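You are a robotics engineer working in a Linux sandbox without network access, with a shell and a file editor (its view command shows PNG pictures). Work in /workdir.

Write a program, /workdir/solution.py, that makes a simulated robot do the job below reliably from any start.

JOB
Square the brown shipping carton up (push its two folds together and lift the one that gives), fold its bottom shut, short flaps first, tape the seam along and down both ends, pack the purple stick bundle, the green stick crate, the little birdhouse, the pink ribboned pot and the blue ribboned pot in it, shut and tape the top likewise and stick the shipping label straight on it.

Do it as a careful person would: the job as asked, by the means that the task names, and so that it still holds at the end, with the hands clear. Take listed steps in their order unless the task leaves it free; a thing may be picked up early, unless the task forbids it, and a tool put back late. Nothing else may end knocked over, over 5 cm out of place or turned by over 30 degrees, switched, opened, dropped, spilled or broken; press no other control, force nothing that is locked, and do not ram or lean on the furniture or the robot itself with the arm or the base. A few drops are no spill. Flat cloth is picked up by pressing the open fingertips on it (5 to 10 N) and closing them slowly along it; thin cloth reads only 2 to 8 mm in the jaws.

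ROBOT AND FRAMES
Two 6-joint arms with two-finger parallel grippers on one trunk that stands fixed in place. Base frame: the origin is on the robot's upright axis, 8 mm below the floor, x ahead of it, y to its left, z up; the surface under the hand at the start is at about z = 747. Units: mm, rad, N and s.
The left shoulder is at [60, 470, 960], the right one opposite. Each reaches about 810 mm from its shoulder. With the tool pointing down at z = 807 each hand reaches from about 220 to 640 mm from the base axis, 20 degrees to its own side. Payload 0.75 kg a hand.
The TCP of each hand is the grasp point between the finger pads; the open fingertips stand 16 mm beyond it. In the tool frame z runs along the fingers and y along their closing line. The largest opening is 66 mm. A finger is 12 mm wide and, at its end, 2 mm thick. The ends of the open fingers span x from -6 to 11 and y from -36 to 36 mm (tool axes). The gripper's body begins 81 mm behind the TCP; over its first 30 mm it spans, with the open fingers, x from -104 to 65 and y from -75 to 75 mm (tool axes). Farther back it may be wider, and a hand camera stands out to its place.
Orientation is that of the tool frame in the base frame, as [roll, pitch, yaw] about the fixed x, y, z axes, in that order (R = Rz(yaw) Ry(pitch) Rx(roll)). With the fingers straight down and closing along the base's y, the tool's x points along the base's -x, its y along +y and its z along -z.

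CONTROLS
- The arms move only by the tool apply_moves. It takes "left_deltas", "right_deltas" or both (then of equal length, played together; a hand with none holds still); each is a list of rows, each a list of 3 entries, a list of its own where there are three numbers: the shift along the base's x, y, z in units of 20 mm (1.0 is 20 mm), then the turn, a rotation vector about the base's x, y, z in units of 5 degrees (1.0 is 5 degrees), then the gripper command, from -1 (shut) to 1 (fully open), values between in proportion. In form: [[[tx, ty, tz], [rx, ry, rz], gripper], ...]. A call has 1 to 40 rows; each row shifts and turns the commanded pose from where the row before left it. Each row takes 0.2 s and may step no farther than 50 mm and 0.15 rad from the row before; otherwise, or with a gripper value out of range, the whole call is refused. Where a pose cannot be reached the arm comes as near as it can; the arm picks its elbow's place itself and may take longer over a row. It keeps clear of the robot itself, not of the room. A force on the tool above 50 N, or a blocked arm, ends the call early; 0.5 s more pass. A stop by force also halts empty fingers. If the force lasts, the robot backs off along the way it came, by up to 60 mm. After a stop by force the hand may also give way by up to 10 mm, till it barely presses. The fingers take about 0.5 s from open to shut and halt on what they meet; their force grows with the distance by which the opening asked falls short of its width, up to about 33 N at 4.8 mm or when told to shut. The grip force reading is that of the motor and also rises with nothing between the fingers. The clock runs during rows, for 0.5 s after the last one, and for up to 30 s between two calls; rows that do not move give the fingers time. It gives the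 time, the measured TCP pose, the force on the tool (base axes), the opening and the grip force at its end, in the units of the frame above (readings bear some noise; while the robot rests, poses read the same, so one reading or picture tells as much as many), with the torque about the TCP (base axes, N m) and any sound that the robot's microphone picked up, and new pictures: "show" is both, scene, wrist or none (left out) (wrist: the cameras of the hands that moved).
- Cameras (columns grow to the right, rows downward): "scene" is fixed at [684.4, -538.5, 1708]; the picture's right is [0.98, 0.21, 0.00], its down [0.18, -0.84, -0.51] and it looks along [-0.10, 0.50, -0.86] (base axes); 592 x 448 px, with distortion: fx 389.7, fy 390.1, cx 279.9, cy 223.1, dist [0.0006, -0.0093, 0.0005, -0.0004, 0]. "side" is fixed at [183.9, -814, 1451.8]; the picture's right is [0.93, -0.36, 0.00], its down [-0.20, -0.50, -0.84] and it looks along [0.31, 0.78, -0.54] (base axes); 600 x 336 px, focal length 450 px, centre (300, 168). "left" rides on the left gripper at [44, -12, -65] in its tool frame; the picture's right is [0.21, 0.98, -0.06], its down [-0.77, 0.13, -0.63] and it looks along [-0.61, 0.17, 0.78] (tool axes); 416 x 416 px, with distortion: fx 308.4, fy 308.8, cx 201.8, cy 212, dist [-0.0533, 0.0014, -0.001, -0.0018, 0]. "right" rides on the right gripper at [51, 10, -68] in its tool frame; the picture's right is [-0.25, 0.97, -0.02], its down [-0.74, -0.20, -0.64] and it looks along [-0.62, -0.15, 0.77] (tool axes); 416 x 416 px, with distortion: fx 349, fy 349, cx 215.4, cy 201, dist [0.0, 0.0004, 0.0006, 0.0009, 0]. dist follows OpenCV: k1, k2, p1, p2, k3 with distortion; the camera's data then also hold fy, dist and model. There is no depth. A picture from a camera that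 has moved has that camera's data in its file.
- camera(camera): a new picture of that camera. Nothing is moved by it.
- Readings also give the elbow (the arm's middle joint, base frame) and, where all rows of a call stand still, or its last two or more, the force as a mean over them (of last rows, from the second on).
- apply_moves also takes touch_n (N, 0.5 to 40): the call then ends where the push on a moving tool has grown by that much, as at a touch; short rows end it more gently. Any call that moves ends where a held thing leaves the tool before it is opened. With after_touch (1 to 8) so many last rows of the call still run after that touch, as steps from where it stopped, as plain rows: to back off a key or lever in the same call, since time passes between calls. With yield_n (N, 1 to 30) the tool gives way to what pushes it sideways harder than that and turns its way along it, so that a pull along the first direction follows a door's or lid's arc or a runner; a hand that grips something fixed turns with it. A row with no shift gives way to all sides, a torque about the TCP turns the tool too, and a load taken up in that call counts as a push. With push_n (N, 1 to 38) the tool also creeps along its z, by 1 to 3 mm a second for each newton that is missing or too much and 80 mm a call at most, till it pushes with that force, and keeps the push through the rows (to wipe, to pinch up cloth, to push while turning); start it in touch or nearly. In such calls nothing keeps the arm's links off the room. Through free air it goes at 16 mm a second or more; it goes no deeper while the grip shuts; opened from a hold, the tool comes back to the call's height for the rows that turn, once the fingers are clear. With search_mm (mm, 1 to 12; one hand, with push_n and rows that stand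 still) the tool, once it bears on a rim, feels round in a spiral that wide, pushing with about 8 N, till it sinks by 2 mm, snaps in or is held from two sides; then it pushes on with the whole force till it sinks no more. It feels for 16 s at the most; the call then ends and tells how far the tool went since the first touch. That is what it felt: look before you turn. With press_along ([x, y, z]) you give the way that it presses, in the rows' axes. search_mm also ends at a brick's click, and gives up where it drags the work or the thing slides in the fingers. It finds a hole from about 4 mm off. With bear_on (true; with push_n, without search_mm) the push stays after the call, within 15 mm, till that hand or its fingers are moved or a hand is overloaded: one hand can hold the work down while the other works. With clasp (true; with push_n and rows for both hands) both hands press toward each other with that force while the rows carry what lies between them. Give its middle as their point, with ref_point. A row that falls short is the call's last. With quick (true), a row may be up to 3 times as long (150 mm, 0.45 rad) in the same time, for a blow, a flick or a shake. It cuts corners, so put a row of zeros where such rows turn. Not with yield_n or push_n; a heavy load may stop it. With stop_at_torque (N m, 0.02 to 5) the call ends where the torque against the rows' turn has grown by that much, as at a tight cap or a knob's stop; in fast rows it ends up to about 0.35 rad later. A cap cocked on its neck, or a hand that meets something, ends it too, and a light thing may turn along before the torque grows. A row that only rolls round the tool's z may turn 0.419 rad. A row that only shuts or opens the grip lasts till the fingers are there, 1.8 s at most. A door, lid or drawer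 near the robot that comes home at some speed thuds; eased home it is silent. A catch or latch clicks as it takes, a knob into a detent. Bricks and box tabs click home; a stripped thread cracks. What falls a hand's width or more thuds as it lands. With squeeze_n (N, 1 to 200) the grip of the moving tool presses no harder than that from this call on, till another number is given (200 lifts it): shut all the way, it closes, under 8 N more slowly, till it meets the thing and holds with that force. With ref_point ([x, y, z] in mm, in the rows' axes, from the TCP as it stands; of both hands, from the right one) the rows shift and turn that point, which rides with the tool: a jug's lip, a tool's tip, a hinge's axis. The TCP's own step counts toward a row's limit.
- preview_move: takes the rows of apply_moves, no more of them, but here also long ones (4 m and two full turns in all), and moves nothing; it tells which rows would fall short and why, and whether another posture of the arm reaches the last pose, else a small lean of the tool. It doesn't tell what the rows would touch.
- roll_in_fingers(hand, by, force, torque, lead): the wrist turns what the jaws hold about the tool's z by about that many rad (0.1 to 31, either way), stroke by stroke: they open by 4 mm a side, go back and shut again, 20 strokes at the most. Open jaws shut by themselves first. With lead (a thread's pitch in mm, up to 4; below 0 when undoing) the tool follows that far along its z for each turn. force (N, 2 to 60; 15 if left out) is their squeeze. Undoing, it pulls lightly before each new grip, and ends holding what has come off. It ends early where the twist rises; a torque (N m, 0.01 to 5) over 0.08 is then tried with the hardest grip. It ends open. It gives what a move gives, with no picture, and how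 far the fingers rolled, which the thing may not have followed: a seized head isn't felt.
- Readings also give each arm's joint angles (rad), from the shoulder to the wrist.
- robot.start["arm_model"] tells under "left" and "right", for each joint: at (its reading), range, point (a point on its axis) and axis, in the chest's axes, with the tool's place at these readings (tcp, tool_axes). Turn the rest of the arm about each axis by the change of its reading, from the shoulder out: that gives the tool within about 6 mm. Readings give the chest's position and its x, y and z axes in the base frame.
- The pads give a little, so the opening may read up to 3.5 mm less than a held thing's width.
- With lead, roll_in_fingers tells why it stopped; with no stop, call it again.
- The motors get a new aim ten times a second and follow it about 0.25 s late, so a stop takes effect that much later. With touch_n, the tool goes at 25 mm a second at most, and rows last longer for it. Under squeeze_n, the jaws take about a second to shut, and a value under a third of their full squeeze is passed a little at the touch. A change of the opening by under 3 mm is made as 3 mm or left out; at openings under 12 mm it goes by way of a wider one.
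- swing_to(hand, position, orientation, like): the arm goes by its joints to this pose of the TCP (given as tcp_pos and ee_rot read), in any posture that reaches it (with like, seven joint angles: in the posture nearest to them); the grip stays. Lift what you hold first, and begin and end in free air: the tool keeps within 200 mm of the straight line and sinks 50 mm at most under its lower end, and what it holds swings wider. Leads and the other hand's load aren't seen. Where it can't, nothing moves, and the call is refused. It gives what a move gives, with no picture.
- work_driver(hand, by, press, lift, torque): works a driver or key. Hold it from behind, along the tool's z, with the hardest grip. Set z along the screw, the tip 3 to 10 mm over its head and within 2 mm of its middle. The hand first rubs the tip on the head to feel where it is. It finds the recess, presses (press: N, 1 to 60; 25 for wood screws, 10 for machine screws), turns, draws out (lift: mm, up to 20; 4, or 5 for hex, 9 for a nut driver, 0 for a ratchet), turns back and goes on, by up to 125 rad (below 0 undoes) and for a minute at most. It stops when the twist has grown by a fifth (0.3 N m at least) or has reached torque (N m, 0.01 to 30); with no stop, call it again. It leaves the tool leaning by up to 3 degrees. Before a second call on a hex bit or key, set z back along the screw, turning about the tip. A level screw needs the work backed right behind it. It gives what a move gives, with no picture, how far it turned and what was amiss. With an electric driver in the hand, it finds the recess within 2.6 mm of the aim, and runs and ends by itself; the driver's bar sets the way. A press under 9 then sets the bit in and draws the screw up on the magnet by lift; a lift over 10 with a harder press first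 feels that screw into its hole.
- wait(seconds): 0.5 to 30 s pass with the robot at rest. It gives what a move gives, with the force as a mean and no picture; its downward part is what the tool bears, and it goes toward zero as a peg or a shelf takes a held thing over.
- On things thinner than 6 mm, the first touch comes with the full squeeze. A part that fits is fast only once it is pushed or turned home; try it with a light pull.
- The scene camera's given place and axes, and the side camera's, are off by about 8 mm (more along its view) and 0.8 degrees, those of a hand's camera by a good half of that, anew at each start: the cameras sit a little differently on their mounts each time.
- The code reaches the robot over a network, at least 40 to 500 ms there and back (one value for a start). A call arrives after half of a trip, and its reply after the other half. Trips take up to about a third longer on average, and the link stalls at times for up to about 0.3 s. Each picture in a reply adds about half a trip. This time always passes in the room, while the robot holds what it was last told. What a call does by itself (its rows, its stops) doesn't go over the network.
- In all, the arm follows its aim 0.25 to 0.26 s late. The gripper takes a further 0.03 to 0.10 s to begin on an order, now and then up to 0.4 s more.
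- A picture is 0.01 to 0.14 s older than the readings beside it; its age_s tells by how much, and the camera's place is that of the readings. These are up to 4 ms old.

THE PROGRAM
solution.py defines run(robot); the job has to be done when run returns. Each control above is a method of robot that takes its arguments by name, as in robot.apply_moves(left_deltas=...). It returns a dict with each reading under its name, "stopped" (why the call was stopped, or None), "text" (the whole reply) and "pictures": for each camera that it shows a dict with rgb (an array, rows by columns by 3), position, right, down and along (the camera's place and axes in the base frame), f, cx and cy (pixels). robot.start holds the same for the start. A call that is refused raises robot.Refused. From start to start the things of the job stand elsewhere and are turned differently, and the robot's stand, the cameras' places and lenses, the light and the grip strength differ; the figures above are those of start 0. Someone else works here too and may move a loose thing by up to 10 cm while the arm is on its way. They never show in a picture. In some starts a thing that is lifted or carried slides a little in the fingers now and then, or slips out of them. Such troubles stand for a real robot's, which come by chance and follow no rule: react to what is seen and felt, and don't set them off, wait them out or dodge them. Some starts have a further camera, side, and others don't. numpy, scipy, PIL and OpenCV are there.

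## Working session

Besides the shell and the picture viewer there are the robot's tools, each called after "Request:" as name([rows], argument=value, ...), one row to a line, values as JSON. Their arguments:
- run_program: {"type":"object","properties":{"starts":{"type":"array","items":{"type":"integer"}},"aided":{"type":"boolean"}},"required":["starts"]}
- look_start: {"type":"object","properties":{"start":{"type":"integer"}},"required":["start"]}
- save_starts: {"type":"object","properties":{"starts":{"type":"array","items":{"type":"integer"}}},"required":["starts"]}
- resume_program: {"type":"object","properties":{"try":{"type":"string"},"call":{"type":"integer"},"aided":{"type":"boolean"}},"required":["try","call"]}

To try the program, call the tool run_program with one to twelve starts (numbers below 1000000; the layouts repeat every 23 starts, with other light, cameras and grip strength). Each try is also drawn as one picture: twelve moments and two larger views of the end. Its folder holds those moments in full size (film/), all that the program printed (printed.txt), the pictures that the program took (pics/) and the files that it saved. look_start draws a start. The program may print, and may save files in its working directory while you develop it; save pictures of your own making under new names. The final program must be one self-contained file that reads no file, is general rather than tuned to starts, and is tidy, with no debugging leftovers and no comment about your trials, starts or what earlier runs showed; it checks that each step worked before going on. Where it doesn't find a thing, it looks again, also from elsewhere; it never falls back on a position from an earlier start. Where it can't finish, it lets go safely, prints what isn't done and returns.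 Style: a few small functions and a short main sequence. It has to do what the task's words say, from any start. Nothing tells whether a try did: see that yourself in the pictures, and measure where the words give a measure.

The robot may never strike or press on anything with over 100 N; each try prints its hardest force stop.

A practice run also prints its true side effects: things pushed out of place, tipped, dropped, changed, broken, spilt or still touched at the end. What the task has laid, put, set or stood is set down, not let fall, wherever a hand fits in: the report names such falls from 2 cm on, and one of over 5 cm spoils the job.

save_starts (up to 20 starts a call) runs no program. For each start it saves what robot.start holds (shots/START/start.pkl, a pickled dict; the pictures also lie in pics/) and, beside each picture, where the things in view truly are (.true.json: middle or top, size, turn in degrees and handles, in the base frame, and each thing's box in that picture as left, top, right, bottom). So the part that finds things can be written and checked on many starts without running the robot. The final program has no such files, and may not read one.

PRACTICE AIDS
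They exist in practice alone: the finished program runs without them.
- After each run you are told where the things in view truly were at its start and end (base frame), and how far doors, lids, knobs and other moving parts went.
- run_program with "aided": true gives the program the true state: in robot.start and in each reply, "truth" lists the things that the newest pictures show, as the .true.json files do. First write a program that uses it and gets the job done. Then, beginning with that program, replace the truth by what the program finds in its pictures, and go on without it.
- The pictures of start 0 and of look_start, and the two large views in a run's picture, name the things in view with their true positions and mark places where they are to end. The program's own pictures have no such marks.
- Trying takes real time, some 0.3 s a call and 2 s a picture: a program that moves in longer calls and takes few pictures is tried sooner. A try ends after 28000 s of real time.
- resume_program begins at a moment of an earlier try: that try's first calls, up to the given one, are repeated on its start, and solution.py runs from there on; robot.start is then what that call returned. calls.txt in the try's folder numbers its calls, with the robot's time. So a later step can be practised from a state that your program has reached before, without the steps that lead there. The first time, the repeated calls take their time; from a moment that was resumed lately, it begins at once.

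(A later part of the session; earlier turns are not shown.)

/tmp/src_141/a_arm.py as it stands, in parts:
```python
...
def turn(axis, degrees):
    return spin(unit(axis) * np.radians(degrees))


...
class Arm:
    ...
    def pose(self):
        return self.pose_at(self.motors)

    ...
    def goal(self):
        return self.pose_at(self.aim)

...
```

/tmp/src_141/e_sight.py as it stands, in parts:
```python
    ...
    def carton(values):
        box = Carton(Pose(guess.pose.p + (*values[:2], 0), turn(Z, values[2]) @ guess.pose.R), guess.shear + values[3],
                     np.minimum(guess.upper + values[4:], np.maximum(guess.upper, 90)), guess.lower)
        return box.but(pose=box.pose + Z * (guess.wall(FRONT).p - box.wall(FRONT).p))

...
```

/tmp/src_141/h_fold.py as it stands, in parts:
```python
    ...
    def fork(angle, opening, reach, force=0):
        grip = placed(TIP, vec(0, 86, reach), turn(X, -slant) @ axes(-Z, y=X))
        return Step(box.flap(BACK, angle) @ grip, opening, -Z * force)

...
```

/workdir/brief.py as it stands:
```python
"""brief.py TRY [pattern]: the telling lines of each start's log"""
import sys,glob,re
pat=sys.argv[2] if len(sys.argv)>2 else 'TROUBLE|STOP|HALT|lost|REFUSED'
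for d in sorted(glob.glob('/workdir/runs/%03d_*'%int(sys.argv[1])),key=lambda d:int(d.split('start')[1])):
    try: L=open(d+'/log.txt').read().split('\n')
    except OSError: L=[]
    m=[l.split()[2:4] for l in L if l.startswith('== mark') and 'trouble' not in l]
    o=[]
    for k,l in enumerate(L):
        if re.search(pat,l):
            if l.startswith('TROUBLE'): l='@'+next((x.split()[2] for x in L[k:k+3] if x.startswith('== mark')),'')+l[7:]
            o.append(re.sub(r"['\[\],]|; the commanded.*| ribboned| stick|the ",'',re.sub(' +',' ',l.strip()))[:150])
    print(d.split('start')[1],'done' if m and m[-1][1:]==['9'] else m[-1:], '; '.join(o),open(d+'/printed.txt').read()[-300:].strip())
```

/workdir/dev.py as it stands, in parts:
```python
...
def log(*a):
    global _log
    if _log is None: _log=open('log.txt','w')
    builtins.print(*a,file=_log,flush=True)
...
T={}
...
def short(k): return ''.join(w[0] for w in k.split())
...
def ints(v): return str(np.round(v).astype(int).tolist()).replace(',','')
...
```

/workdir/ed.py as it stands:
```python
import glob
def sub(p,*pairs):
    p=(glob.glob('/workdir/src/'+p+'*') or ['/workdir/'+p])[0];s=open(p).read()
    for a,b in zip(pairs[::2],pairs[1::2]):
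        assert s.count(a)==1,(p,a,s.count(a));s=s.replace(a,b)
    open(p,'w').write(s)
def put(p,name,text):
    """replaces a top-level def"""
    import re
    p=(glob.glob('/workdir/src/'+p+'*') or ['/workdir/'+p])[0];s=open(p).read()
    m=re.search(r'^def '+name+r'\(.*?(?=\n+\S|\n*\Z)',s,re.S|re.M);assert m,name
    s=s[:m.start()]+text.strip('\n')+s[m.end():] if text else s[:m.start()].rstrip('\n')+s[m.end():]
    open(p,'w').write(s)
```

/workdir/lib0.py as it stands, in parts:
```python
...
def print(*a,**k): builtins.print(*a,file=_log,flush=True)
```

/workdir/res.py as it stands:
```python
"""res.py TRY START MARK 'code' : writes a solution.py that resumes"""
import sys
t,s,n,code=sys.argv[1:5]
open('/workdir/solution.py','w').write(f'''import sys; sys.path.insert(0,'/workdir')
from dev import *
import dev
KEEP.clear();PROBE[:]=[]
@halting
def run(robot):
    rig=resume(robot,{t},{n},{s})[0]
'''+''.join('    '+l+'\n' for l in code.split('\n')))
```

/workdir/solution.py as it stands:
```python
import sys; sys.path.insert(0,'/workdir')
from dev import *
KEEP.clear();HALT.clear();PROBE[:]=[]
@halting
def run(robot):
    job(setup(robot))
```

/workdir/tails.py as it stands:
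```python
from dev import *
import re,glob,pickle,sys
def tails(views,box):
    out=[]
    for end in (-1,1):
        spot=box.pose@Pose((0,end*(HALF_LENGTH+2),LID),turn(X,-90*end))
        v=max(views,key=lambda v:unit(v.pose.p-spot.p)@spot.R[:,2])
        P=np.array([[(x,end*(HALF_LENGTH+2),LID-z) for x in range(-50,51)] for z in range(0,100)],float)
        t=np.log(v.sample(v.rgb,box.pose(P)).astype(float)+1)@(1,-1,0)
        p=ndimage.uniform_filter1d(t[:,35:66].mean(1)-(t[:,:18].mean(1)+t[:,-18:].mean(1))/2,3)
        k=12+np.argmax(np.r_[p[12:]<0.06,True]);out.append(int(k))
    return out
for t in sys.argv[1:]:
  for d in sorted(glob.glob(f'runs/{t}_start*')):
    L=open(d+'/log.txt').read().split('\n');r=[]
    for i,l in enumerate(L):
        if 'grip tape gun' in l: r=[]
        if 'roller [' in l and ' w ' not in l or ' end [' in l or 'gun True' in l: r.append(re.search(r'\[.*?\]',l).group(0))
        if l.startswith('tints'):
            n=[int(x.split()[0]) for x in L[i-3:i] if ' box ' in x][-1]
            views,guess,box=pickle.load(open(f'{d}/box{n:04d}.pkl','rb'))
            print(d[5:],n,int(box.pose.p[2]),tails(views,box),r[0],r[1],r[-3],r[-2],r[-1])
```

```bash
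cd /workdir; python3 brief.py 141 'TROUBLE|HALT|lost|STOP.*force' | cut -c1-230; python3 tails.py 141 | cut -c1-60
```

```text
81 done @955 tape does not cover seam and both ends seal11 tape_seam117 expect_tape55 expect23 
82 [['447', '5']] @694 pink pot is not where it was pack94 stow68 pick_up105 close_in89 expect23; @745 pink pot is not where it was pack94 stow68 pick_up105 close_in89 expect23; @800 pink pot is not where it was pack94 stow68 pick
85 [['820', '6']] @954 no tape comes off roll run_tape104 lay_tape75 expect_tape55 expect23; @1026 no tape comes off roll run_tape104 lay_tape75 expect_tape55 expect23; @1096 no tape comes off roll run_tape104 lay_tape75 expect_ta
86 done  
87 [['438', '4']] @439 right arm has no room for its work turn_over174 lay_down160 choose125; @459 right arm has no room for its work turn_over174 lay_down160 choose125; @481 right arm has no room for its work turn_over174 lay_dow
88 done  
89 done  
90 done  
91 done  
92 done  
94 done @1035 carton is not where it was tidy_up21 reach_carton244 expect23 
96 done @196 little birdhouse is not where it was make_room103 <genexpr>103 put_aside80 pick_up105 close_in89 expect23 
141_start81 410 871 [40, 60] [-1 -1 1] [-4 -136 -33] [-6 136
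141_start81 954 788 [42, 100] [0 -1 1] [-5 -136 -32] [-5 132
141_start81 1054 788 [42, 100] [-1 -1 1] [-5 -136 -33] [-4 1
141_start82 396 887 [63, 62] [1 -3 3] [-5 -137 -33] [-5 136 
141_start85 441 877 [62, 68] [0 -1 -3] [-4 -128 -31] [-7 130
141_start86 496 870 [64, 63] [2 -5 2] [-5 -134 -33] [-5 134 
141_start86 1082 786 [100, 100] [3 -4 4] [-4 -134 -31] [-4 1
141_start87 438 877 [66, 67] [-5 -4 -5] [-3 -126 -34] [-5 12
141_start88 451 875 [64, 67] [0 -1 -4] [-5 -134 -36] [-7 138
141_start88 1029 792 [100, 100] [-1 -2 -6] [-5 -132 -33] [-5
141_start89 432 885 [46, 58] [-1 -3 -5] [-5 -137 -35] [-7 13
141_start89 1004 801 [100, 100] [3 -2 -6] [-5 -135 -35] [-4 
141_start90 501 879 [44, 67] [2 -2 -5] [-5 -136 -33] [-7 137
141_start90 1082 795 [44, 100] [1 -1 -6] [-6 -134 -33] [-7 1
141_start91 436 879 [64, 65] [-1 0 -3] [-4 -133 -35] [-7 134
141_start91 1010 795 [100, 100] [3 -1 -4] [-6 -130 -32] [-6 
141_start92 391 885 [43, 65] [1 -3 -1] [-6 -136 -35] [-7 138
141_start92 952 801 [42, 100] [1 -3 3] [-6 -138 -33] [-7 133
141_start94 423 875 [45, 66] [-2 0 -3] [-5 -136 -33] [-5 139
141_start94 957 791 [44, 100] [-3 -1 -5] [-4 -134 -31] [-5 1
141_start96 520 874 [40, 63] [0 1 -4] [-5 -137 -34] [-8 141 
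141_start96 1064 790 [41, 100] [1 0 -3] [-4 -137 -32] [-7 13
```

```bash
cd /workdir && cat tails.py; python3 tails.py 131 2>/dev/null | cut -c1-60; grep -n "roller\|heard\|tints" runs/141_start96/log.txt | sed -n 1,32p | cut -c1-100 | tr '\n' ';' | sed 's/  */ /g'
```

```text
from dev import *
import re,glob,pickle,sys
def tails(views,box):
    out=[]
    for end in (-1,1):
        spot=box.pose@Pose((0,end*(HALF_LENGTH+2),LID),turn(X,-90*end))
        v=max(views,key=lambda v:unit(v.pose.p-spot.p)@spot.R[:,2])
        P=np.array([[(x,end*(HALF_LENGTH+2),LID-z) for x in range(-50,51)] for z in range(0,100)],float)
        t=np.log(v.sample(v.rgb,box.pose(P)).astype(float)+1)@(1,-1,0)
        p=ndimage.uniform_filter1d(t[:,35:66].mean(1)-(t[:,:18].mean(1)+t[:,-18:].mean(1))/2,3)
        k=12+np.argmax(np.r_[p[12:]<0.06,True]);out.append(int(k))
    return out
for t in sys.argv[1:]:
  for d in sorted(glob.glob(f'runs/{t}_start*')):
    L=open(d+'/log.txt').read().split('\n');r=[]
    for i,l in enumerate(L):
        if 'grip tape gun' in l: r=[]
        if 'roller [' in l and ' w ' not in l or ' end [' in l or 'gun True' in l: r.append(re.search(r'\[.*?\]',l).group(0))
        if l.startswith('tints'):
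            n=[int(x.split()[0]) for x in L[i-3:i] if ' box ' in x][-1]
            views,guess,box=pickle.load(open(f'{d}/box{n:04d}.pkl','rb'))
            print(d[5:],n,int(box.pose.p[2]),tails(views,box),r[0],r[1],r[-3],r[-2],r[-1])
131_start104 430 874 [65, 65] [-2 -2 0] [-2 -125 2] [-6 154 
131_start104 1111 790 [100, 100] [-2 -3 0] [-4 -125 0] [-4 1
131_start106 397 869 [40, 64] [-5 0 -4] [-3 -130 1] [-7 154 
131_start106 950 786 [61, 100] [4 -1 -2] [-4 -129 -3] [-4 15
131_start109 430 872 [42, 63] [2 -1 1] [-2 -136 -2] [-5 155 
131_start109 962 789 [43, 100] [4 -3 4] [-4 -134 -3] [-5 156
131_start112 408 883 [100, 61] [0 -2 0] [-2 -127 0] [-5 155 
131_start113 453 883 [65, 68] [-2 -1 -6] [-2 -129 0] [-5 156
131_start113 1013 800 [45, 100] [-4 0 -8] [-3 -127 -1] [-3 1
131_start67 488 880 [64, 63] [2 -1 -6] [-2 -136 -3] [-5 155 
131_start67 1179 797 [100, 100] [-3 -1 -8] [-4 -133 -7] [-4 
131_start70 442 885 [12, 42] [0 -2 -6] [-1 -124 1] [-4 156 6
131_start70 600 885 [62, 61] [2 0 -1] [-8 -123 1] [-11 156 6
131_start70 1209 801 [100, 12] [1 -1 -2] [-10 -124 0] [-13 1
131_start72 457 887 [63, 62] [0 -4 1] [-4 -132 -4] [-6 156 6
131_start74 432 868 [44, 63] [0 -3 -8] [-2 -134 -4] [-6 155 
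131_start74 993 785 [42, 100] [-2 -3 -10] [-4 -134 -3] [-5 1
131_start78 559 874 [63, 62] [2 -1 0] [-3 -126 2] [-4 157 7]
131_start78 1186 790 [100, 12] [0 -1 2] [-2 -125 1] [-4 153 
131_start78 1302 790 [100, 12] [-2 -1 0] [-3 -126 1] [-3 154
131_start78 1563 790 [100, 100] [-2 -1 -2] [-3 -127 -4] [-5 
80: ~ 456 heard: rip;81: roller [-5 -137 -34] 0.0;82: ~ 457 heard: rip;83: roller [-8 -135 -7] 0.0;84: ~ 458 heard: rip;85: ~ 463 heard: rip, rip, rip;86: roller [-10 -43 14] 0.0;87: ~ 464 heard: rip, rip;88: roller [-7 21 13] 0.0;90: ~ 473 heard: rip;91: ~ 474 heard: rip, rip;92: ~ 475 heard: rip, rip;93: roller [-8 155 6] 0.0;94: ~ 479 heard: rip;95: roller [-8 141 -12] 0.2;96: ~ 480 heard: rip;97: roller [-7 141 -41] 0.0;98: ~ 483 heard: snap;104:tints [16 17 16 17 16 16 11];174: ~ 1010 heard: rip;175: roller [-4 -137 -32] 0.0;176: ~ 1011 heard: rip;177: roller [-6 -134 -6] 0.0;178: ~ 1016 heard: rip;179: ~ 1017 heard: rip, rip, rip;180: roller [-9 -42 13] 0.0;181: ~ 1018 heard: rip, rip;182: roller [-10 22 13] 0.0;183: ~ 1026 heard: rip, rip;184: ~ 1027 heard: rip, rip;185: roller [-7 155 7] 0.0;186: ~ 1031 heard: rip;
```

```bash
cd /workdir && awk '/== mark 447/,/== mark 745/' runs/141_start82/log.txt | cut -c1-170; echo; tail -12 runs/141_start87/log.txt | cut -c1-200; sed -n '/^def lying_down/,$p' src/g_square.py
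```

```text
== mark 447 5 turning it over 153s clock 1078
453 near 0.99
476 box [371 -42 803] moved [-1 0] -0 shear 0 [-1 -38 1 -39] 0.97 4
     true bbf=90 lbf=90 fbf=90 rbf=90 lsr=7 ltf=-37 rtf=-39 bw=92 walls off [3 -4 -1] [2 -1 -1] [1 -4 -1] [4 -1 -1]
485 near 0.97
504 box [371 -41 803] moved [0 0] 0 shear 0 [-43 -38 -41 -40] 0.98 4
     true bbf=90 lbf=90 fbf=90 rbf=90 lsr=7 btf=-40 ltf=-37 ftf=-41 rtf=-39 bw=92 walls off [2 -2 -1] [0 0 -1] [-1 -3 -1] [3 1 -1]
510 saw+ purple stick bundle [655 382 751] -58 0.90 err [-2 2]
513 saw+ green stick crate [417 329 751] -5 0.91 err [-2 -1]
516 saw+ little birdhouse [365 426 751] 60 0.92 err [-5 -2]
523 saw+ pink ribboned pot [512 404 751] 0 0.97 err [-2 -1]
530 saw+ blue ribboned pot [551 279 751] 0 0.97 err [-2 1]
stowage 6.0 l-30[-12 -48 -105]0.23 l-15[-24 60 135]0.16 l-30[48 36 0]0.12 l-52[36 -72 -60]0.16 l-30[-48 0 -165]0.20
537 saw purple stick bundle [654 384 751] -57 0.77 err [-3 3]
   closer 0.81 [ 0.5 -0.8]
   lag [-2.   1.1  0.3] centred -1.4
554 grip purple stick bundle left 29.0
   stowed True [-5 -1 12] tilt 0
585 box [371 -42 803] moved [0 -1] -0 shear 0 [-43 -38 -40 -40] 0.97 4
     true bbf=90 lbf=90 fbf=90 rbf=90 lsr=7 btf=-40 ltf=-37 ftf=-41 rtf=-39 bw=92 walls off [2 -3 -1] [0 0 -1] [-1 -3 -1] [3 0 -1]
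591 saw green stick crate [416 329 751] -5 0.91 err [-3 -1]
   closer 0.91 [ 0.4 -0.9]
   lag [-1.3  0.5  0.6] centred -0.7
606 grip green stick crate left 47.0
   stowed True [-1 0 17] tilt 0
631 box [371 -42 803] moved [1 0] 0 shear 0 [-43 -37 -41 -39] 0.97 4
     true bbf=90 lbf=90 fbf=90 rbf=90 lsr=7 btf=-40 ltf=-37 ftf=-41 rtf=-39 bw=92 walls off [2 -3 -1] [1 -1 -1] [0 -4 -1] [4 0 -1]
637 saw little birdhouse [366 423 751] 58 0.96 err [-4 -4]
   closer 0.95 [ 0.7 -0.7]
   lag [ 1.9 -1.   1.5] centred -0.6
650 grip little birdhouse left 44.8
   stowed True [5 0 31] tilt 8
679 box [371 -41 803] moved [0 0] 0 shear 0 [-44 -38 -41 -39] 0.97 4
     true bbf=90 lbf=90 fbf=90 rbf=90 lsr=7 btf=-40 ltf=-37 ftf=-41 rtf=-39 bw=92 walls off [2 -2 -1] [1 0 -1] [-1 -4 -1] [4 1 -1]
689 saw pink ribboned pot [511 405 751] 1 0.74 err [-2 0]
   closer 0.12 [-0.2 -1. ]
TROUBLE the pink ribboned pot is not where it was ['pack94', 'stow68', 'pick_up105', 'close_in89', 'expect23']
== mark 694 trouble
721 box [371 -42 803] moved [0 -1] -0 shear 0 [-44 -37 -40 -40] 0.97 4
     true bbf=90 lbf=90 fbf=90 rbf=90 lsr=7 btf=-40 ltf=-37 ftf=-41 rtf=-39 bw=92 walls off [2 -3 -1] [1 -1 -1] [-1 -4 -1] [4 0 -1]
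724 saw+ pink ribboned pot [510 404 751] 1 0.97 err [-4 0]
728 saw+ blue ribboned pot [552 279 751] 0 0.98 err [-1 1]
stowage 7.5 l-52[36 -72 -60]0.16 l-30[-48 0 -150]0.28
737 saw pink ribboned pot [510 404 751] 0 0.70 err [-4 0]
   closer 0.00 [ -213.2 -1372.5]
TROUBLE the pink ribboned pot is not where it was ['pack94', 'stow68', 'pick_up105', 'close_in89', 'expect23']
== mark 745 trouble

     true bbf=90 lbf=90 fbf=90 rbf=90 lsr=7 bw=90 walls off [1 0 -1] [2 1 -1] [1 0 -1] [1 1 -1]
TROUBLE the right arm has no room for its work ['turn_over174', 'lay_down160', 'choose125']
== mark 459 trouble
480 box [421 -31 878] moved [0 0] -0 shear 0 [90 90 90 90] 0.96 4
     true bbf=90 lbf=90 fbf=90 rbf=90 lsr=7 bw=90 walls off [1 1 -1] [2 1 -1] [1 0 -1] [1 1 -1]
TROUBLE the right arm has no room for its work ['turn_over174', 'lay_down160', 'choose125']
== mark 481 trouble
509 box [420 -31 878] moved [-1 0] -0 shear 0 [90 90 90 90] 0.96 4
     true bbf=90 lbf=90 fbf=90 rbf=90 lsr=7 bw=90 walls off [0 0 -1] [1 1 -1] [1 0 -1] [1 1 -1]
TROUBLE the right arm has no room for its work ['turn_over174', 'lay_down160', 'choose125']
== mark 510 trouble
HALT Trouble('the right arm has no room for its work') [16, 6, 121, 58, 174, 160, 125]
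def lying_down(rig):
    """The carton on its side, open toward the robot, and its pose there as seen from its other end."""
    return Carton(rig.places.lying, lower=SHUT), rig.places.lying @ Pose(R=turn(Y, 180))


def lay_down(rig):
    """Lays the upturned carton on its side with the right hand; returns the way by which that hand can leave it."""
    left, right = rig.arms
    box, (lying, toppled) = rig.carton, lying_down(rig)
    bear, lift = rig.choose(left, (pressing(box.pose((-60, 30, LID)), 30, 22, box.pose.yaw + 90, *style)
                                   for style in product((30, 15), ROLLS)), ["carton", "other arm"])
    near, take, lay, leave = rig.choose(right, (toppling(box, toppled, pitch) for pitch in (32, 38, 26)),
                                        ["carton", "table", "other arm"], 10)
    reach_carton(rig, {right: [near, take, lay, leave], left: [bear, lift]})
    rig.go(left, bear, speed=60)
    rig.go(right, near)
    rig.settle(right)
    braced(rig, right, take, speed=35);log(rig.robot.n,'topple',right.width)
    rig.go(left, lift)
    park(rig, left)
    carry_carton(rig, right, lay, lying)
    return leave


def turn_over(rig):
    stand_up(rig, () if rig.carton.lower.any() else lay_down(rig))
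```

```bash
cd /workdir && awk '/== mark .* 2 sq/,/== mark 438/' runs/141_start87/log.txt | grep -v "     true" | cut -c1-120 | sed 's/  */ /g' | tr '\n' ';'; echo; echo; cat src/h_fold.py
```

```text
== mark 267 2 squaring the carton 191s clock 542; ~ 268 left hand out of reach, approached as far as the arm can: row 36 (row 36: the arm would meet the robot's body; s;REFUSED swing_to it found no way there; nothing moved [ 85.5 32.1 0. 116.8 -119.7 64.3 64.7] [array([ 85.9,;right_tcp_pos: [291.4, -429.3, 1078.6];right_ee_rot: [3.134, 0.009, -3.142];right_contact_force: [5.3, 0.0, 1.4];right_wrist_torque: [-0.02, -0.32, 0.0];right_grip_width: 66.0;right_grip_force: 0.0;right_joint angles: [0.169, -0.415, 0.0, 1.918, 0.005, 1.628, 0.169];right_elbow: [-4.8, -481.1, 1258.9];left joints allow a turn about the tool's z of: [0.0, 0.0];right joints allow a turn about the tool's z of: [2.793, -3.142];chest position: [0.0, 0.1, 960.0];chest axes: [[1.0, 0.0, 0.0], [0.0, 1.0, 0.0], [0.0, 0.0, 1.0]]; ~ 269 left hand out of reach, approached as far as the arm can: row 1 (row 1: the arm would meet the robot's body; sho;271 near 0.96;272 flap 2.8;291 box [362 -43 878] moved [-18 -15] -2 shear 19 [-1 2 1 -2] 0.97 4;== mark 291 3 standing it up 57s clock 599;297 near 0.90; pinch 2.4 2.4;310 box [384 -28 878] moved [4 0] -0 shear 0 [-1 55 1 95] 0.98 2;!! STOP call 316 stopped in row 29 (left hand): the held thing left the tool; the commanded pose is now the measured one;!! STOP call 318 stopped in row 1 (left hand): the held thing left the tool; the commanded pose is now the measured one;!! STOP call 320 stopped in row 32 (left hand): the held thing left the tool; the commanded pose is now the measured one;!! STOP call 321 stopped in row 1 (left hand): the held thing left the tool; the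 commanded pose is now the measured one;!! STOP call 326 stopped in row 2 (left hand): the held thing left the tool; the commanded pose is now the measured one;!! STOP call 327 stopped in row 1 (left hand): the held thing left the tool; the commanded pose is now the measured one;!! STOP call 328 stopped in row 1 (left hand): the held thing left the tool; the commanded pose is now the measured one;!! STOP call 329 stopped in row 1 (left hand): the held thing left the tool; the commanded pose is now the measured one;355 box [419 -33 878] moved [35 -4] 19 shear 0 [90 90 90 90] 0.97 2;359 saw tape gun [366 -333 771] -49 0.98 err [3 -1]; lag [-0.4 1.4 0.9];370 grip tape gun right 21.6; gun True centre [-5 -4 -5] dip -4 swing -0; ~ 383 heard: rip; roller [-3 -126 -34] 1.6; roller [-4 -120 12] 2.4; ~ 385 heard: rip; roller [-4 -118 17] 2.4; ~ 390 heard: rip; ~ 391 heard: rip, rip, rip, rip; roller [-7 -44 12] 0.4; ~ 392 heard: rip, rip; roller [-9 27 11] 0.4; ~ 397 heard: rip, rip, rip; ~ 398 heard: rip; roller [-7 158 6] 0.0; ~ 402 heard: rip; roller [-5 128 -9] 2.4; ~ 403 heard: rip; roller [-6 125 -25] 2.4; ~ 406 heard: snap; gun True centre [0 -3 -5] dip -1 swing -9;back [0 0] 0;421 saw tape gun [370 -338 771] -50 0.98 err [3 -2];438 box [421 -31 878] moved [2 1] -1 shear 0 [90 90 90 90] 0.96 4;tints [21 21 21 17 16 16 21];== mark 438 4 shutting and taping its bottom 403s clock 908;



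# ---------------------------------------------------------------- folding the flaps

SLANTS, SPREAD = (0, 15, -15, 30, -30), -38


def on_flap(box, side, roll, angle, opening, lean=0, force=0, slant=0, along=0, reach=66):
    """A step with the outer fingertip on a flap; the hand leans outward, and is slanted along the hinge."""
    flap = box.flap(side, angle)
    R = box.wall(side).R @ turn(Y, lean) @ turn(X, -slant) @ axes(-Z, y=X * roll)
    finger = pad(roll, max(opening, CARD)) + X * roll * np.clip(slant / 6, -6, 6)
    return Step(placed(finger, flap((CARD / 2, along, reach)), R), opening, -flap.R[:, 0] * force)


def shifted(step, shift, opening=None):
    return Step(step.to + shift, step.grip if opening is None else opening)


def astride(box, side, step, opening):
    """The steps that set open jaws over a flap's edge and bring it to a step made for an upright flap."""
    away = box.flap(side, box.upper[side])(Z * 80) - box.flap(side, 0)(Z * 80)
    return [shifted(step, shift, opening) for shift in (away + Z * 45, away * (1, 1, 1.6), away * (0.5, 0.5, 1.3), 0)]


def spreading(box, side, slant, roll):
    """The way of a hand that bends a flap outward from within."""
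    def push(angle, force):
        flap = box.flap(side, angle)
        R = box.wall(side).R @ turn(X, -slant) @ axes(-Z, y=X * roll)
        return Step(placed(pad(roll, CARD), flap((-CARD / 2, 0, 66)), R), 0, flap.R[:, 0] * force)

    first, last = push(box.upper[side] + 16, 0), push(-25, 0)
    return [[shifted(first, Z * 60), first, push(0, 1), push(-20, 2), push(-40, 3), push(-60, 3), push(-80, 4)],
            [push(-55, 1), last, shifted(last, Z * 70)]]


def gathering(box, side, slant, roll):
    """The way of a hand that stands a spread flap up again, leaning out just enough for its neighbours."""
    upright = on_flap(box, side, roll, 0, 0, slant=slant)
    return [[astride(box, side, upright, 45), on_flap(box, side, roll, 8, 45, 0, 3, slant)],
            [shifted(upright, 0, 45), shifted(upright, Z * 50, 45)]]


def tucking(found, box, side, slant, roll):
    """The way of a hand that pinches a short flap, squares the tube at its place, folds the flap in and leaves."""
    rows = [(0, 0, 0, 0), (12, 0, 0, 0), *[(13, 12, 0, 0)] * 5, (18, 30, 0, 2), (28, 34, 3, 3), (45, 34, 10, 4),
            (65, 26, 20, 5), (85, 16, 27, 5), (103, 16, 25, 6), (95, 16, 25, 5), (70, 16, 20, 0)]
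    *tuck, ease = [on_flap(box, side, roll, *row, np.interp(row[0], (25, 85), (slant, 0))) for row in rows]
    return [[astride(found, side, on_flap(found, side, roll, 0, 0, slant=slant), 45), SHUTTING], tuck,
            [ease, shifted(on_flap(box, side, roll, 50, 16, 20, 0, slant), Z * 62)]]


def closing_back(box, slant):
    """The way of a hand that holds the left flap down with one finger while its jaws bend the back flap over it,
    and then shuts that flap until its open jaws stand across the seam, a fingertip on each long flap."""
    def fork(angle, opening, reach, force=0):
        grip = placed(TIP, vec(0, 86, reach), turn(X, -slant) @ axes(-Z, y=X))
        return Step(box.flap(BACK, angle) @ grip, opening, -Z * force)

    def push(angle, reach, lean=0, force=0, opening=OPEN):
        return on_flap(box, BACK, 1, angle, opening, lean, force, GRIPPING_SLANT if angle == 90 else slant, 62, reach)

    shut = [push(8, 62), [push(angle, 66 - angle / 8, 6, 3 + angle / 12) for angle in (25, 45, 60, 75, 88)], push(90, 54, 0, 24)]
    if is_tucked(box):
        return [shifted(shut[0], Z * 50), shut]
    return [[fork(0, 56, 108), fork(0, 56, 50), fork(0, 56, 5, 5), fork(0, 14, 5, 5),
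             fork(22, 11, 6, 5), fork(38, 11, 14, 5), fork(54, 6, 15, 5)],
            [push(15, 12, -20, 0, 20), push(5, 14), shut]]


def is_tucked(box):
    """Tells whether the short flaps lie under a long one that has been shut and has sprung back."""
    return min(*box.upper[[LEFT, RIGHT]], box.upper[[BACK, FRONT]].max()) > 35


def closing_front(box, roll):
    """The way of a hand that pushes the front flap shut, opposite the other hand, bears on it and leaves."""
    def push(angle, force):
        return on_flap(box, FRONT, roll, angle, 0, 35, force, 25, -22, 62)

    shut = [push(angle, np.interp(angle, (-5, 15, 90), (0, 4.5, 10))) for angle in np.linspace(box.upper[FRONT] - 17, 90, 8)]
    return [[shifted(shut[0], box.pose.R @ (-25, 0, 50)), *shut, push(90, 18)], [push(90, 0), shifted(push(90, 0), Z * 80)]]


def approach_flaps(rig, sides, make, slants=SLANTS):
    """Brings each hand to the start of a way for its flap; returns the legs of both ways in pairs."""
    ways = {arm: rig.choose(arm, (make(side, *style) for style in product(slants, ROLLS)), ("carton", "other arm"))
            for arm, side in zip(rig.arms, sides)}
    reach_carton(rig, ways)
    return zip(*ways.values())


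def bend_flaps(rig, sides, make, slants, angle):
    """Works two opposite flaps, after which they should rest at about this angle."""
    box = rig.carton
    rig.bound_for = box.but(upper=np.where(np.isin(range(4), sides), angle, box.upper))
    for leg in approach_flaps(rig, sides, partial(make, box), slants):
        rig.both(leg, speed=70)
    park(rig, *rig.arms)
    see_carton(rig, rig.bound_for, rig.arms)


def tuck_in(rig):
    """Folds the short flaps in with the carton at its place; returns the way by which the right hand can leave its flap."""
    if rig.carton.upper[[BACK, FRONT]].max() > 8:
        bend_flaps(rig, (BACK, FRONT), spreading, (38, 45), SPREAD)
    if rig.carton.upper[[BACK, FRONT]].min() < -22:
        bend_flaps(rig, (BACK, FRONT), gathering, (35, 45), -10)
    box = rig.carton.but(pose=place_for(rig, rig.carton), shear=0)
    rig.bound_for = box.but(upper=(47, 55, 47, 55))
    pinch, tuck, (leave_left, leave_right) = approach_flaps(rig, (LEFT, RIGHT), partial(tucking, rig.carton, box))
    rig.both(pinch, speed=60);log('   pinch',rig.left.width,rig.right.width)
    expect(min(arm.width for arm in rig.arms) > 1, "the fingers missed a short flap")
    rig.both(tuck, speed=60);probe(rig,'tucked')
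    rig.go(rig.left, leave_left)
    see_carton(rig, box.but(upper=box.upper * (1, 0, 1, 0) + (0, 55, 0, 95)), [rig.left], (0, 1, 1, 1, 0))
    if rig.carton.upper[LEFT] < 25 or apart(rig.carton.pose, box.pose) > 32:
        rig.carton = rig.carton.but(upper=np.minimum(rig.carton.upper, 20))
        raise Trouble("the short flaps are not folded in")
    return leave_right


def fold_shut(rig):
    """Folds the upper flaps shut, the short ones first; the left hand stays on the seam."""
    left, right = rig.arms
    leave_flap = () if is_tucked(rig.carton) else tuck_in(rig)
    box = rig.carton
    fork, shut_back = back = rig.choose(left, (closing_back(box, slant) for slant in (58, 64, 52, 68, 48)), ("carton", "other arm"), 22)
    rig.travel({left: back})
    rig.go(left, fork, speed=60);probe(rig,'fork')
    rig.go(right, leave_flap)
    shut_front, leave = front = rig.choose(right, (closing_front(box, roll) for roll in ROLLS), ("carton",))
    rig.travel({right: front})
    braced(rig, right, shut_front, speed=60);probe(rig,'front')
    expect(apart(right.pose, right.goal) < 25, "the front flap jams")
    braced(rig, left, shut_back, speed=60)
    rig.go(right, leave);probe(rig,'shut')
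    see_shut(rig, [right])


def see_shut(rig, arms):
    views = see_carton(rig, rig.carton.but(upper=SHUT), arms, (0, 1, 0, 1, 0))
    expect(rig.carton.upper.min() > 75, "the long flaps are not shut")
    return views
```

```bash
cd /workdir && awk '/== mark 820/,/== mark 1096/' runs/141_start85/log.txt | cut -c1-150 | sed 's/  */ /g' | tr '\n' ';'; echo; echo; grep -n "grip tape\|gun True" runs/141_start85/log.txt | head -4;  sed -n 10,22p runs/141_start96/log.txt | cut -c1-140
```

```text
== mark 820 6 packing it 580s clock 1850;829 near 0.91;850 box [373 -42 794] moved [1 0] -1 shear 0 [-6 -38 -9 -39] 0.96 4; true bbf=90 lbf=90 fbf=90 rbf=90 lsr=7 btf=-9 ltf=-38 ftf=-7 rtf=-38 bw=90 walls off [0 1 0] [0 1 0] [0 0 0] [1 1 0];858 near 0.93; pinch 2.4 2.4;867 box [380 -50 794] moved [2 -2] -0 shear 0 [-5 55 -10 95] 0.97 2; true bbf=90 lbf=90 fbf=90 rbf=90 lsr=7 btf=-9 ltf=49 ftf=-7 rtf=94 bw=90 walls off [2 2 -1] [2 2 -1] [2 1 0] [3 2 -1];!! STOP call 875 stopped in row 22 (left hand): the held thing left the tool; the commanded pose is now the measured one;911 box [406 -53 794] moved [26 -2] 15 shear 0 [90 90 90 90] 0.98 2; true bbf=90 lbf=90 fbf=90 rbf=90 lsr=7 btf=90 ltf=90 ftf=90 rtf=90 bw=90 walls off [1 -3 0] [1 -2 0] [1 -3 0];917 saw tape gun [428 -383 770] 21 0.87 err [0 0]; lag [-0.1 1.3 -0.4];920 grip tape gun right 21.7; gun True centre [0 -2 -3] dip 0 swing -1; ~ 932 heard: rip; roller [-5 -128 -32] 1.1; ~ 933 heard: rip; roller [-6 -124 5] 1.4; ~ 938 heard: rip; ~ 939 heard: rip, rip, rip; roller [-8 -45 12] 0.0; ~ 940 heard: rip, rip; roller [-9 20 13] 0.0; ~ 946 heard: rip, rip; ~ 947 heard: rip, rip; roller [-7 153 5] 0.0; roller [-7 124 -12] 1.7; roller [-6 118 4] 2.4; roller [-8 116 6] 2.8;TROUBLE no tape comes off the roll ['run_tape104', 'lay_tape75',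 'expect_tape55', 'expect23'];== mark 954 trouble; ~ 956 heard: snap;968 saw tape gun [434 -379 770] 21 0.90 err [0 1];977 box [406 -54 794] moved [0 -1] -0 shear 0 [90 90 90 90] 0.98 2; true bbf=90 lbf=90 fbf=90 rbf=90 lsr=7 btf=90 ltf=90 ftf=90 rtf=90 bw=90 walls off [2 -2 0] [1 -2 0] [2 -2 0];985 saw tape gun [433 -378 770] 21 0.83 err [-1 1]; lag [ 0.8 -1.2 1.2];992 grip tape gun right 21.7; gun True centre [-1 -2 -3] dip 0 swing -0; ~ 1004 heard: rip; roller [-4 -128 -31] 1.1; ~ 1005 heard: rip; roller [-5 -125 8] 1.4; ~ 1010 heard: rip; ~ 1011 heard: rip, rip, rip; roller [-8 -43 13] 0.0; ~ 1012 heard: rip, rip; roller [-9 20 13] 0.0; ~ 1018 heard: rip, rip; ~ 1019 heard: rip, rip; roller [-8 153 7] 0.0; roller [-8 126 -11] 1.7; roller [-9 119 5] 2.4; roller [-8 115 6] 3.1;TROUBLE no tape comes off the roll ['run_tape104', 'lay_tape75', 'expect_tape55', 'expect23'];== mark 1026 trouble; ~ 1028 heard: snap;1039 saw tape gun [439 -375 770] 20 0.91 err [0 2];1050 box [405 -53 794] moved [-1 0] 0 shear 0 [90 90 90 90] 0.98 2; true bbf=90 lbf=90 fbf=90 rbf=90 lsr=7 btf=90 ltf=90 ftf=90 rtf=90 bw=90 walls off [2 -2 0] [1 -1 -1] [2 -2 0];1055 saw tape gun [439 -375 770] 20 0.89 err [-1 1]; lag [ 0.8 -0.7 -0.5];1058 grip tape gun right 21.7; gun True centre [0 -1 -3] dip 0 swing -0; ~ 1072 heard: rip; roller [-9 -128 -31] 1.1; ~ 1073 heard: rip; roller [-9 -125 9] 1.7; ~ 1078 heard: rip; ~ 1079 heard: rip, rip, rip, rip; roller [-12 -43 14] 0.0; ~ 1080 heard: rip, rip; roller [-12 22 14] 0.0; ~ 1087 heard: rip, rip; ~ 1088 heard: rip, rip; roller [-10 155 6] 0.0; ~ 1092 heard: rip; roller [-11 124 -9] 1.7; roller [-12 121 -30] 1.7; roller [-12 118 -31] 2.4; ~ 1095 heard: snap; roller [-11 114 -30] 3.1;TROUBLE no tape comes off the roll ['run_tape104', 'lay_tape75', 'expect_tape55',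 'expect23'];== mark 1096 trouble;

16:167 grip tape gun right 21.7
57:377 grip tape gun right 21.7
58:      gun True centre [0 -1 -3] dip 0 swing -1
76:      gun True centre [2 -2 -2] dip 0 swing -8
143 saw blue ribboned pot [556 294 739] 0 0.88 err [2 -1]
== mark 143 0 finding the things 353s clock 358
flat to [450 20 739] -12
aside tape gun right [425 -381] to [425 -389] -21
146 saw tape gun [423 -380 768] 7 0.99 err [-3 1]
   lag [-1.6 -0.6 -0.8]
151 grip tape gun right 21.7
159 saw tape gun [425 -389 768] -15 0.99 err [0 2]
aside purple stick bundle left [441 183] to [374 219] 21
164 saw purple stick bundle [441 185 739] -54 0.87 err [0 1]
   closer 0.86 [ 0.3 -0.1]
   lag [-0.   0.6 -0.4] centred -1.2
172 grip purple stick bundle left 28.9
```

```bash
cd /workdir && cat > tmp/sh.py <<'E'
import glob,re,sys
for t in sys.argv[1:]:
  for d in sorted(glob.glob(f'runs/{t}_start*')):
    o=[];st=0;on=False
    for l in open(d+'/log.txt'):
        if 'pinch' in l: on=True;st=0
        if on and 'STOP' in l: st+=1
        m=re.match(r'\d+ box .* moved (\[.*?\]) (\S+) shear \S+ \[90 .* 2$',l)
        if on and m: o.append(m[1]+m[2]+('!%d'%st if st else ''));on=False
    print(d[5:].replace('_start','/'),*o,end='; ')
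E
python3 tmp/sh.py 121 131 141; echo; sed -n '868,885p' runs/141_start85/calls.txt | cut -c1-150
```

```text
121/70 [34 -3]18!3 [15 2]8; 121/71 [38 -10]19!1 [15 -8]9; 121/72 [11 -1]7!1 [8 3]4; 121/73 [23 -8]12!3 [3 -1]1; 121/74 [9 -1]7!2 [13 6]6; 121/75 [8 -2]7!1 [16 6]9; 121/76 [28 -1]17!1 [27 -2]12; 121/77 [9 -9]10!2 [11 1]5; 121/78 [18 -5]15!1 [9 1]8; 121/79 [10 -1]7!2 [10 3]5; 121/80 [32 -8]18!1 [15 -1]9; 121/84 [10 -4]10!1 [6 0]6!1; 131/104 [24 -6]15!1 [1 -2]1; 131/106 [10 -7]5!1 [7 1]4; 131/109 [12 0]11!3 [16 6]10; 131/112 [39 -2]19!3; 131/113 [34 -8]19!2 [10 -3]8!1; 131/67 [9 -2]8 [10 4]8; 131/70 [35 0]19!1 [12 0]8; 131/72 [10 0]9!4; 131/74 [12 -4]10!1 [10 1]5; 131/78 [26 -6]16!1 [10 -7]7!2; 141/81 [9 1]8!2 [13 6]2; 141/82 [21 -4]14!3; 141/85 [41 -9]20!3 [26 -2]15!1; 141/86 [15 0]11!1 [8 2]5!1; 141/87 [35 -4]19!8; 141/88 [19 -6]14!1 [7 1]2!2; 141/89 [10 -2]11!2 [6 2]4; 141/90 [23 -6]14!1 [13 -3]5; 141/91 [9 -3]8!1 [11 -1]6; 141/92 [10 -3]9!2 [12 2]8; 141/94 [13 -10]11!1 [13 -2]9!2; 141/96 [9 1]6!4 [10 3]6; 
868 1978.8 s apply_moves
869 1980.2 s swing_to
870 1987.7 s apply_moves
871 1988.7 s apply_moves
872 1989.8 s apply_moves
873 1990.8 s apply_moves
874 1991.8 s apply_moves
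875 1998.0 s apply_moves
876 1999.0 s apply_moves
877 2001.0 s apply_moves
878 2008.4 s apply_moves
879 2009.8 s swing_to
880 2018.6 s apply_moves
881 2019.9 s apply_moves
882 2021.0 s apply_moves
883 2022.0 s apply_moves
884 2023.8 s apply_moves
885 2025.0 s apply_moves
```

```bash
cd /workdir && cat >> dev.py <<'E'
def box_watch():
    """true carton after each step of go/braced"""
    g=globals();old=Rig.move
    def move(rig,ways,*a,**k):
        for st in zip(*map(steps_of,ways.values())):
            old(rig,dict(zip(ways,st)),*a,**k);rig.robot.camera(camera='scene');c=T['carton'];yaw=c['yaw']+90
            p=np.array(c['centre'])+T['gauge']['g'];P=rig.carton.pose;yaw=(yaw-P.yaw+90)%180-90
            q=P.inv(p);q=q-np.sign(q[0])*turn(Z,yaw)@X*HALF_WIDTH;n=rig.robot.n
            log('  b',n,ints(q[:2]),'%.0f'%yaw,' '.join(f"{short(k)}={v['now']:.0f}" for k,v in sorted(T.items()) if 'now' in v and 'flap' in k and v['n']==n and ('top' in k)==bool(rig.packed)),'|',*[ints((a.pose.p-a.goal.p)@P.R) for a in rig.arms],rig.left.width)
    Rig.move=move
E
python3 res.py 141 87 291 "HALT.clear()
lf=tuck_in(rig);mark(rig,lf=lf)
dev.tuck_in=lambda rig:lf
box_watch();fold_shut(rig)"
```

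```text
(no output)
```

Request:
resume_program(try="141_start87", call=291, aided=true)

```text
start 87: the program ran to its end; ended at 717 s after 95 calls; force stops 0; side effects: pc carton back bottom is still touched; pc carton front bottom is still touched; picture: runs/142_start87/film.png
truly, at the start (base frame, mm): purple stick bundle middle [492.0, 294.0, 747.0], turned 3.0 degrees; brown shipping carton inside top [412.0, 100.0, 824.0], turned -116.0 degrees; green stick crate middle [344.0, 274.0, 751.0], turned 174.0 degrees; little birdhouse middle [615.0, 180.0, 766.0], turned -106.0 degrees; pink ribboned pot middle [515.0, 364.0, 766.0], turned 72.0 degrees; blue ribboned pot middle [405.0, 358.0, 766.0], turned 121.0 degrees; shipping label middle [586.0, -337.0, 810.0], turned -110.0 degrees; brown shipping carton back wall middle [379.0, -72.0, 747.0], turned to 178.0 degrees (shut 90.0, open 0.0); brown shipping carton back bottom flap middle [294.0, -32.0, 747.0], turned to 0.0 degrees (shut 90.0, open 0.0); brown shipping carton right wall middle [363.0, -104.0, 740.0], turned to 2.0 degrees (shut 90.0, open 0.0); brown shipping carton back top flap middle [463.0, -113.0, 747.0], turned to 0.0 degrees (shut 90.0, open 0.0); brown shipping carton right top flap middle [445.0, -143.0, 740.0], turned to -0.0 degrees (shut 90.0, open 0.0); brown shipping carton left bottom flap middle [386.0, 151.0, 744.0], turned to 0.0 degrees (shut 90.0, open 0.0); brown shipping carton front bottom flap middle [368.0, 121.0, 737.0], turned to 0.0 degrees (shut 90.0, open 0.0); brown shipping carton left wall middle [468.0, 112.0, 744.0], turned to 2.0 degrees (shut 90.0, open 0.0); brown shipping carton front top flap middle [537.0, 40.0, 737.0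], turned to 0.0 degrees (shut 90.0, open 0.0)
truly, at the end (base frame, mm): brown shipping carton middle [356.0, -98.0, 871.0], turned -41.0 degrees; purple stick bundle middle [492.0, 294.0, 747.0], turned 3.0 degrees; brown shipping carton inside top [413.0, -32.0, 916.0], turned -41.0 degrees; green stick crate middle [344.0, 274.0, 751.0], turned 174.0 degrees; little birdhouse middle [616.0, 183.0, 766.0], turned -111.0 degrees; pink ribboned pot middle [515.0, 364.0, 766.0], turned 72.0 degrees; blue ribboned pot middle [405.0, 358.0, 766.0], turned 121.0 degrees; shipping label middle [586.0, -337.0, 810.0], turned -110.0 degrees; brown shipping carton left bottom flap middle [354.0, 19.0, 918.0], turned to 90.0 degrees (shut 90.0, open 0.0); brown shipping carton left wall middle [321.0, 47.0, 872.0], turned to 89.6 degrees (shut 90.0, open 0.0); brown shipping carton back bottom flap middle [442.0, 0.0, 922.0], turned to 90.3 degrees (shut 90.0, open 0.0); brown shipping carton front bottom flap middle [384.0, -65.0, 922.0], turned to 90.3 degrees (shut 90.0, open 0.0); brown shipping carton back wall middle [470.0, 33.0, 872.0], turned to 90.3 degrees (shut 90.0, open 0.0); brown shipping carton left top flap middle [321.0, 47.0, 782.0], turned to 0.0 degrees (shut 90.0, open 0.0); brown shipping carton right bottom flap middle [473.0, -84.0, 918.0], turned to 90.0 degrees (shut 90.0, open 0.0); brown shipping carton back top flap middle [471.0, 33.0, 778.0], turned to -0.6 degrees (shut 90.0, open 0.0)
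truly, parts that move: brown shipping carton back wall turns from 90 (shut) to 0 (open) degrees: 178 at the start, 90.2 to 178 on the way, 90.3 at the end; brown shipping carton back bottom flap turns from 90 (shut) to 0 (open) degrees: 0 at the start, -3.4 to 90.3 on the way, 90.3 at the end; brown shipping carton right wall turns from 90 (shut) to 0 (open) degrees: 2 at the start, 2 to 89.8 on the way, 87.7 at the end; brown shipping carton back top flap turns from 90 (shut) to 0 (open) degrees: 0 at the start, -0.6 to 1.1 on the way, -0.6 at the end; brown shipping carton right top flap turns from 90 (shut) to 0 (open) degrees: -0 at the start, -0 to -0 on the way, -0 at the end; brown shipping carton left bottom flap turns from 90 (shut) to 0 (open) degrees: 0 at the start, 0 to 94.7 on the way, 90 at the end; brown shipping carton front bottom flap turns from 90 (shut) to 0 (open) degrees: 0 at the start, -1.3 to 90.3 on the way, 90.3 at the end; brown shipping carton left wall turns from 90 (shut) to 0 (open) degrees: 2 at the start, 2 to 89.8 on the way, 89.6 at the end
```

```bash
cd /workdir && cut -c1-120 runs/142_start87/log.txt
```

```text
299 near 0.80
   pinch 2.4 2.8
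312 box [384 -27 878] moved [4 1] 1 shear 0 [-1 56 0 95] 0.97 2
     true lbf=49 rbf=95 lsr=7 ftf=2 bw=92 walls off [-2 4 -1] [1 2 -1] [0 1 -1] [3 -2 -1]
== mark 312 
  b 316 [-1 3] 0 bbf=-1 fbf=-1 lbf=49 rbf=95 | [0 -1 0] [-3 -1 -5] 55.6
  b 318 [-1 3] 0 bbf=-1 fbf=-1 lbf=49 rbf=95 | [1 0 -5] [-3 -1 -5] 55.6
  b 320 [-1 3] 0 bbf=-1 fbf=-1 lbf=85 rbf=95 | [2 0 -4] [-3 -1 -5] 55.6
  b 322 [2 -2] -3 bbf=-1 fbf=-1 lbf=89 rbf=95 | [3 1 -5] [-4 -2 -5] 14.0
  b 324 [-6 2] -1 bbf=10 fbf=-1 lbf=79 rbf=95 | [1 2 -2] [-4 -2 -5] 9.6
  b 326 [-9 2] -1 bbf=25 fbf=-1 lbf=83 rbf=96 | [1 1 -7] [-4 -2 -5] 11.2
!! STOP call 327 stopped in row 3 (left hand): the held thing left the tool; the commanded pose is now the measured one
  b 329 [-6 4] 0 bbf=45 fbf=-1 lbf=86 rbf=92 | [1 2 -3] [-1 -1 1] 4.8
  b 331 [-5 2] 0 bbf=45 fbf=-1 lbf=86 rbf=89 | [1 2 -2] [0 0 0] 4.4
  b 333 [-7 2] 0 bbf=43 fbf=-1 lbf=86 rbf=89 | [1 2 -2] [-2 -1 -2] 6.4
  b 338 [-7 2] 0 bbf=43 fbf=-1 lbf=86 rbf=89 | [1 2 -2] [0 0 0] 6.4
  b 340 [-7 2] 0 bbf=43 fbf=-1 lbf=86 rbf=89 | [1 2 -2] [-1 -1 0] 6.4
  b 342 [-5 1] 0 bbf=43 fbf=6 lbf=86 rbf=89 | [2 2 -2] [-2 0 -3] 6.8
  b 344 [20 -15] 15 bbf=39 fbf=8 lbf=85 rbf=88 | [-1 1 -2] [0 -3 -1] 7.6
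  b 346 [22 -17] 15 bbf=39 fbf=22 lbf=85 rbf=87 | [-1 2 -3] [0 -1 -1] 6.4
  b 348 [22 -18] 15 bbf=39 fbf=35 lbf=86 rbf=87 | [-1 2 -3] [-1 -1 -1] 6.4
  b 350 [21 -19] 15 bbf=40 fbf=52 lbf=88 rbf=87 | [-1 1 -3] [0 1 1] 6.4
  b 352 [20 -20] 15 bbf=40 fbf=70 lbf=89 rbf=88 | [-2 1 -3] [0 2 -1] 6.4
  b 354 [20 -20] 15 bbf=39 fbf=90 lbf=90 rbf=90 | [-3 0 -2] [-3 1 -4] 6.4
  b 356 [20 -20] 15 bbf=39 fbf=90 lbf=90 rbf=90 | [-3 0 -2] [-2 1 -5] 6.4
  b 358 [18 -20] 15 bbf=22 fbf=90 lbf=90 rbf=90 | [1 -1 3] [-3 1 -5] 20.4
  b 360 [18 -20] 15 bbf=22 fbf=90 lbf=90 rbf=90 | [0 0 3] [-3 1 -5] 66.0
  b 362 [18 -20] 15 bbf=22 fbf=90 lbf=90 rbf=90 | [-1 0 1] [-3 1 -5] 66.0
  b 364 [18 -20] 15 bbf=28 fbf=90 lbf=90 rbf=90 | [-7 0 2] [-3 0 -5] 66.0
  b 366 [18 -20] 15 bbf=46 fbf=90 lbf=90 rbf=90 | [-3 3 -3] [-3 0 -5] 66.0
  b 368 [18 -20] 15 bbf=65 fbf=90 lbf=90 rbf=90 | [-4 2 -7] [-3 0 -5] 66.0
  b 370 [18 -20] 15 bbf=82 fbf=90 lbf=90 rbf=90 | [-4 4 -10] [-3 0 -5] 66.0
  b 372 [18 -20] 15 bbf=90 fbf=90 lbf=90 rbf=90 | [-2 3 -6] [-2 0 -5] 65.6
  b 374 [18 -20] 15 bbf=90 fbf=90 lbf=90 rbf=90 | [-3 4 -3] [-3 0 -5] 66.0
  b 376 [18 -20] 15 bbf=90 fbf=90 lbf=90 rbf=90 | [-2 4 -3] [-2 -1 -5] 66.0
  b 378 [18 -20] 15 bbf=90 fbf=90 lbf=90 rbf=90 | [-2 4 -3] [-1 -4 1] 66.0
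  b 381 [18 -20] 15 bbf=90 fbf=90 lbf=90 rbf=90 | [-2 4 -3] [-1 -1 1] 66.0
  b 385 [18 -20] 15 bbf=90 fbf=90 lbf=90 rbf=90 | [-2 4 -3] [0 0 0] 66.0
386 box [411 -32 878] moved [28 -5] 16 shear 0 [90 90 90 90] 0.97 2
     true bbf=90 lbf=90 fbf=90 rbf=90 lsr=7 ftf=3 bw=90 walls off [0 2 -1] [0 0 -1] [2 0 0]
```

```bash
cd /workdir && python3 - <<'E'
from ed import *
sub('h_',"fork(54, 6, 15, 5)]","fork(54, 6, 15, 5), fork(54, 6, 15, 18)]")
E
python3 res.py 142 87 312 "HALT.clear()
lf=pickle.load(open('/workdir/runs/142_start87/mark312.pkl','rb'))['extra']['lf']
dev.tuck_in=lambda rig:lf
box_watch();fold_shut(rig)"
```

```text
(no output)
```

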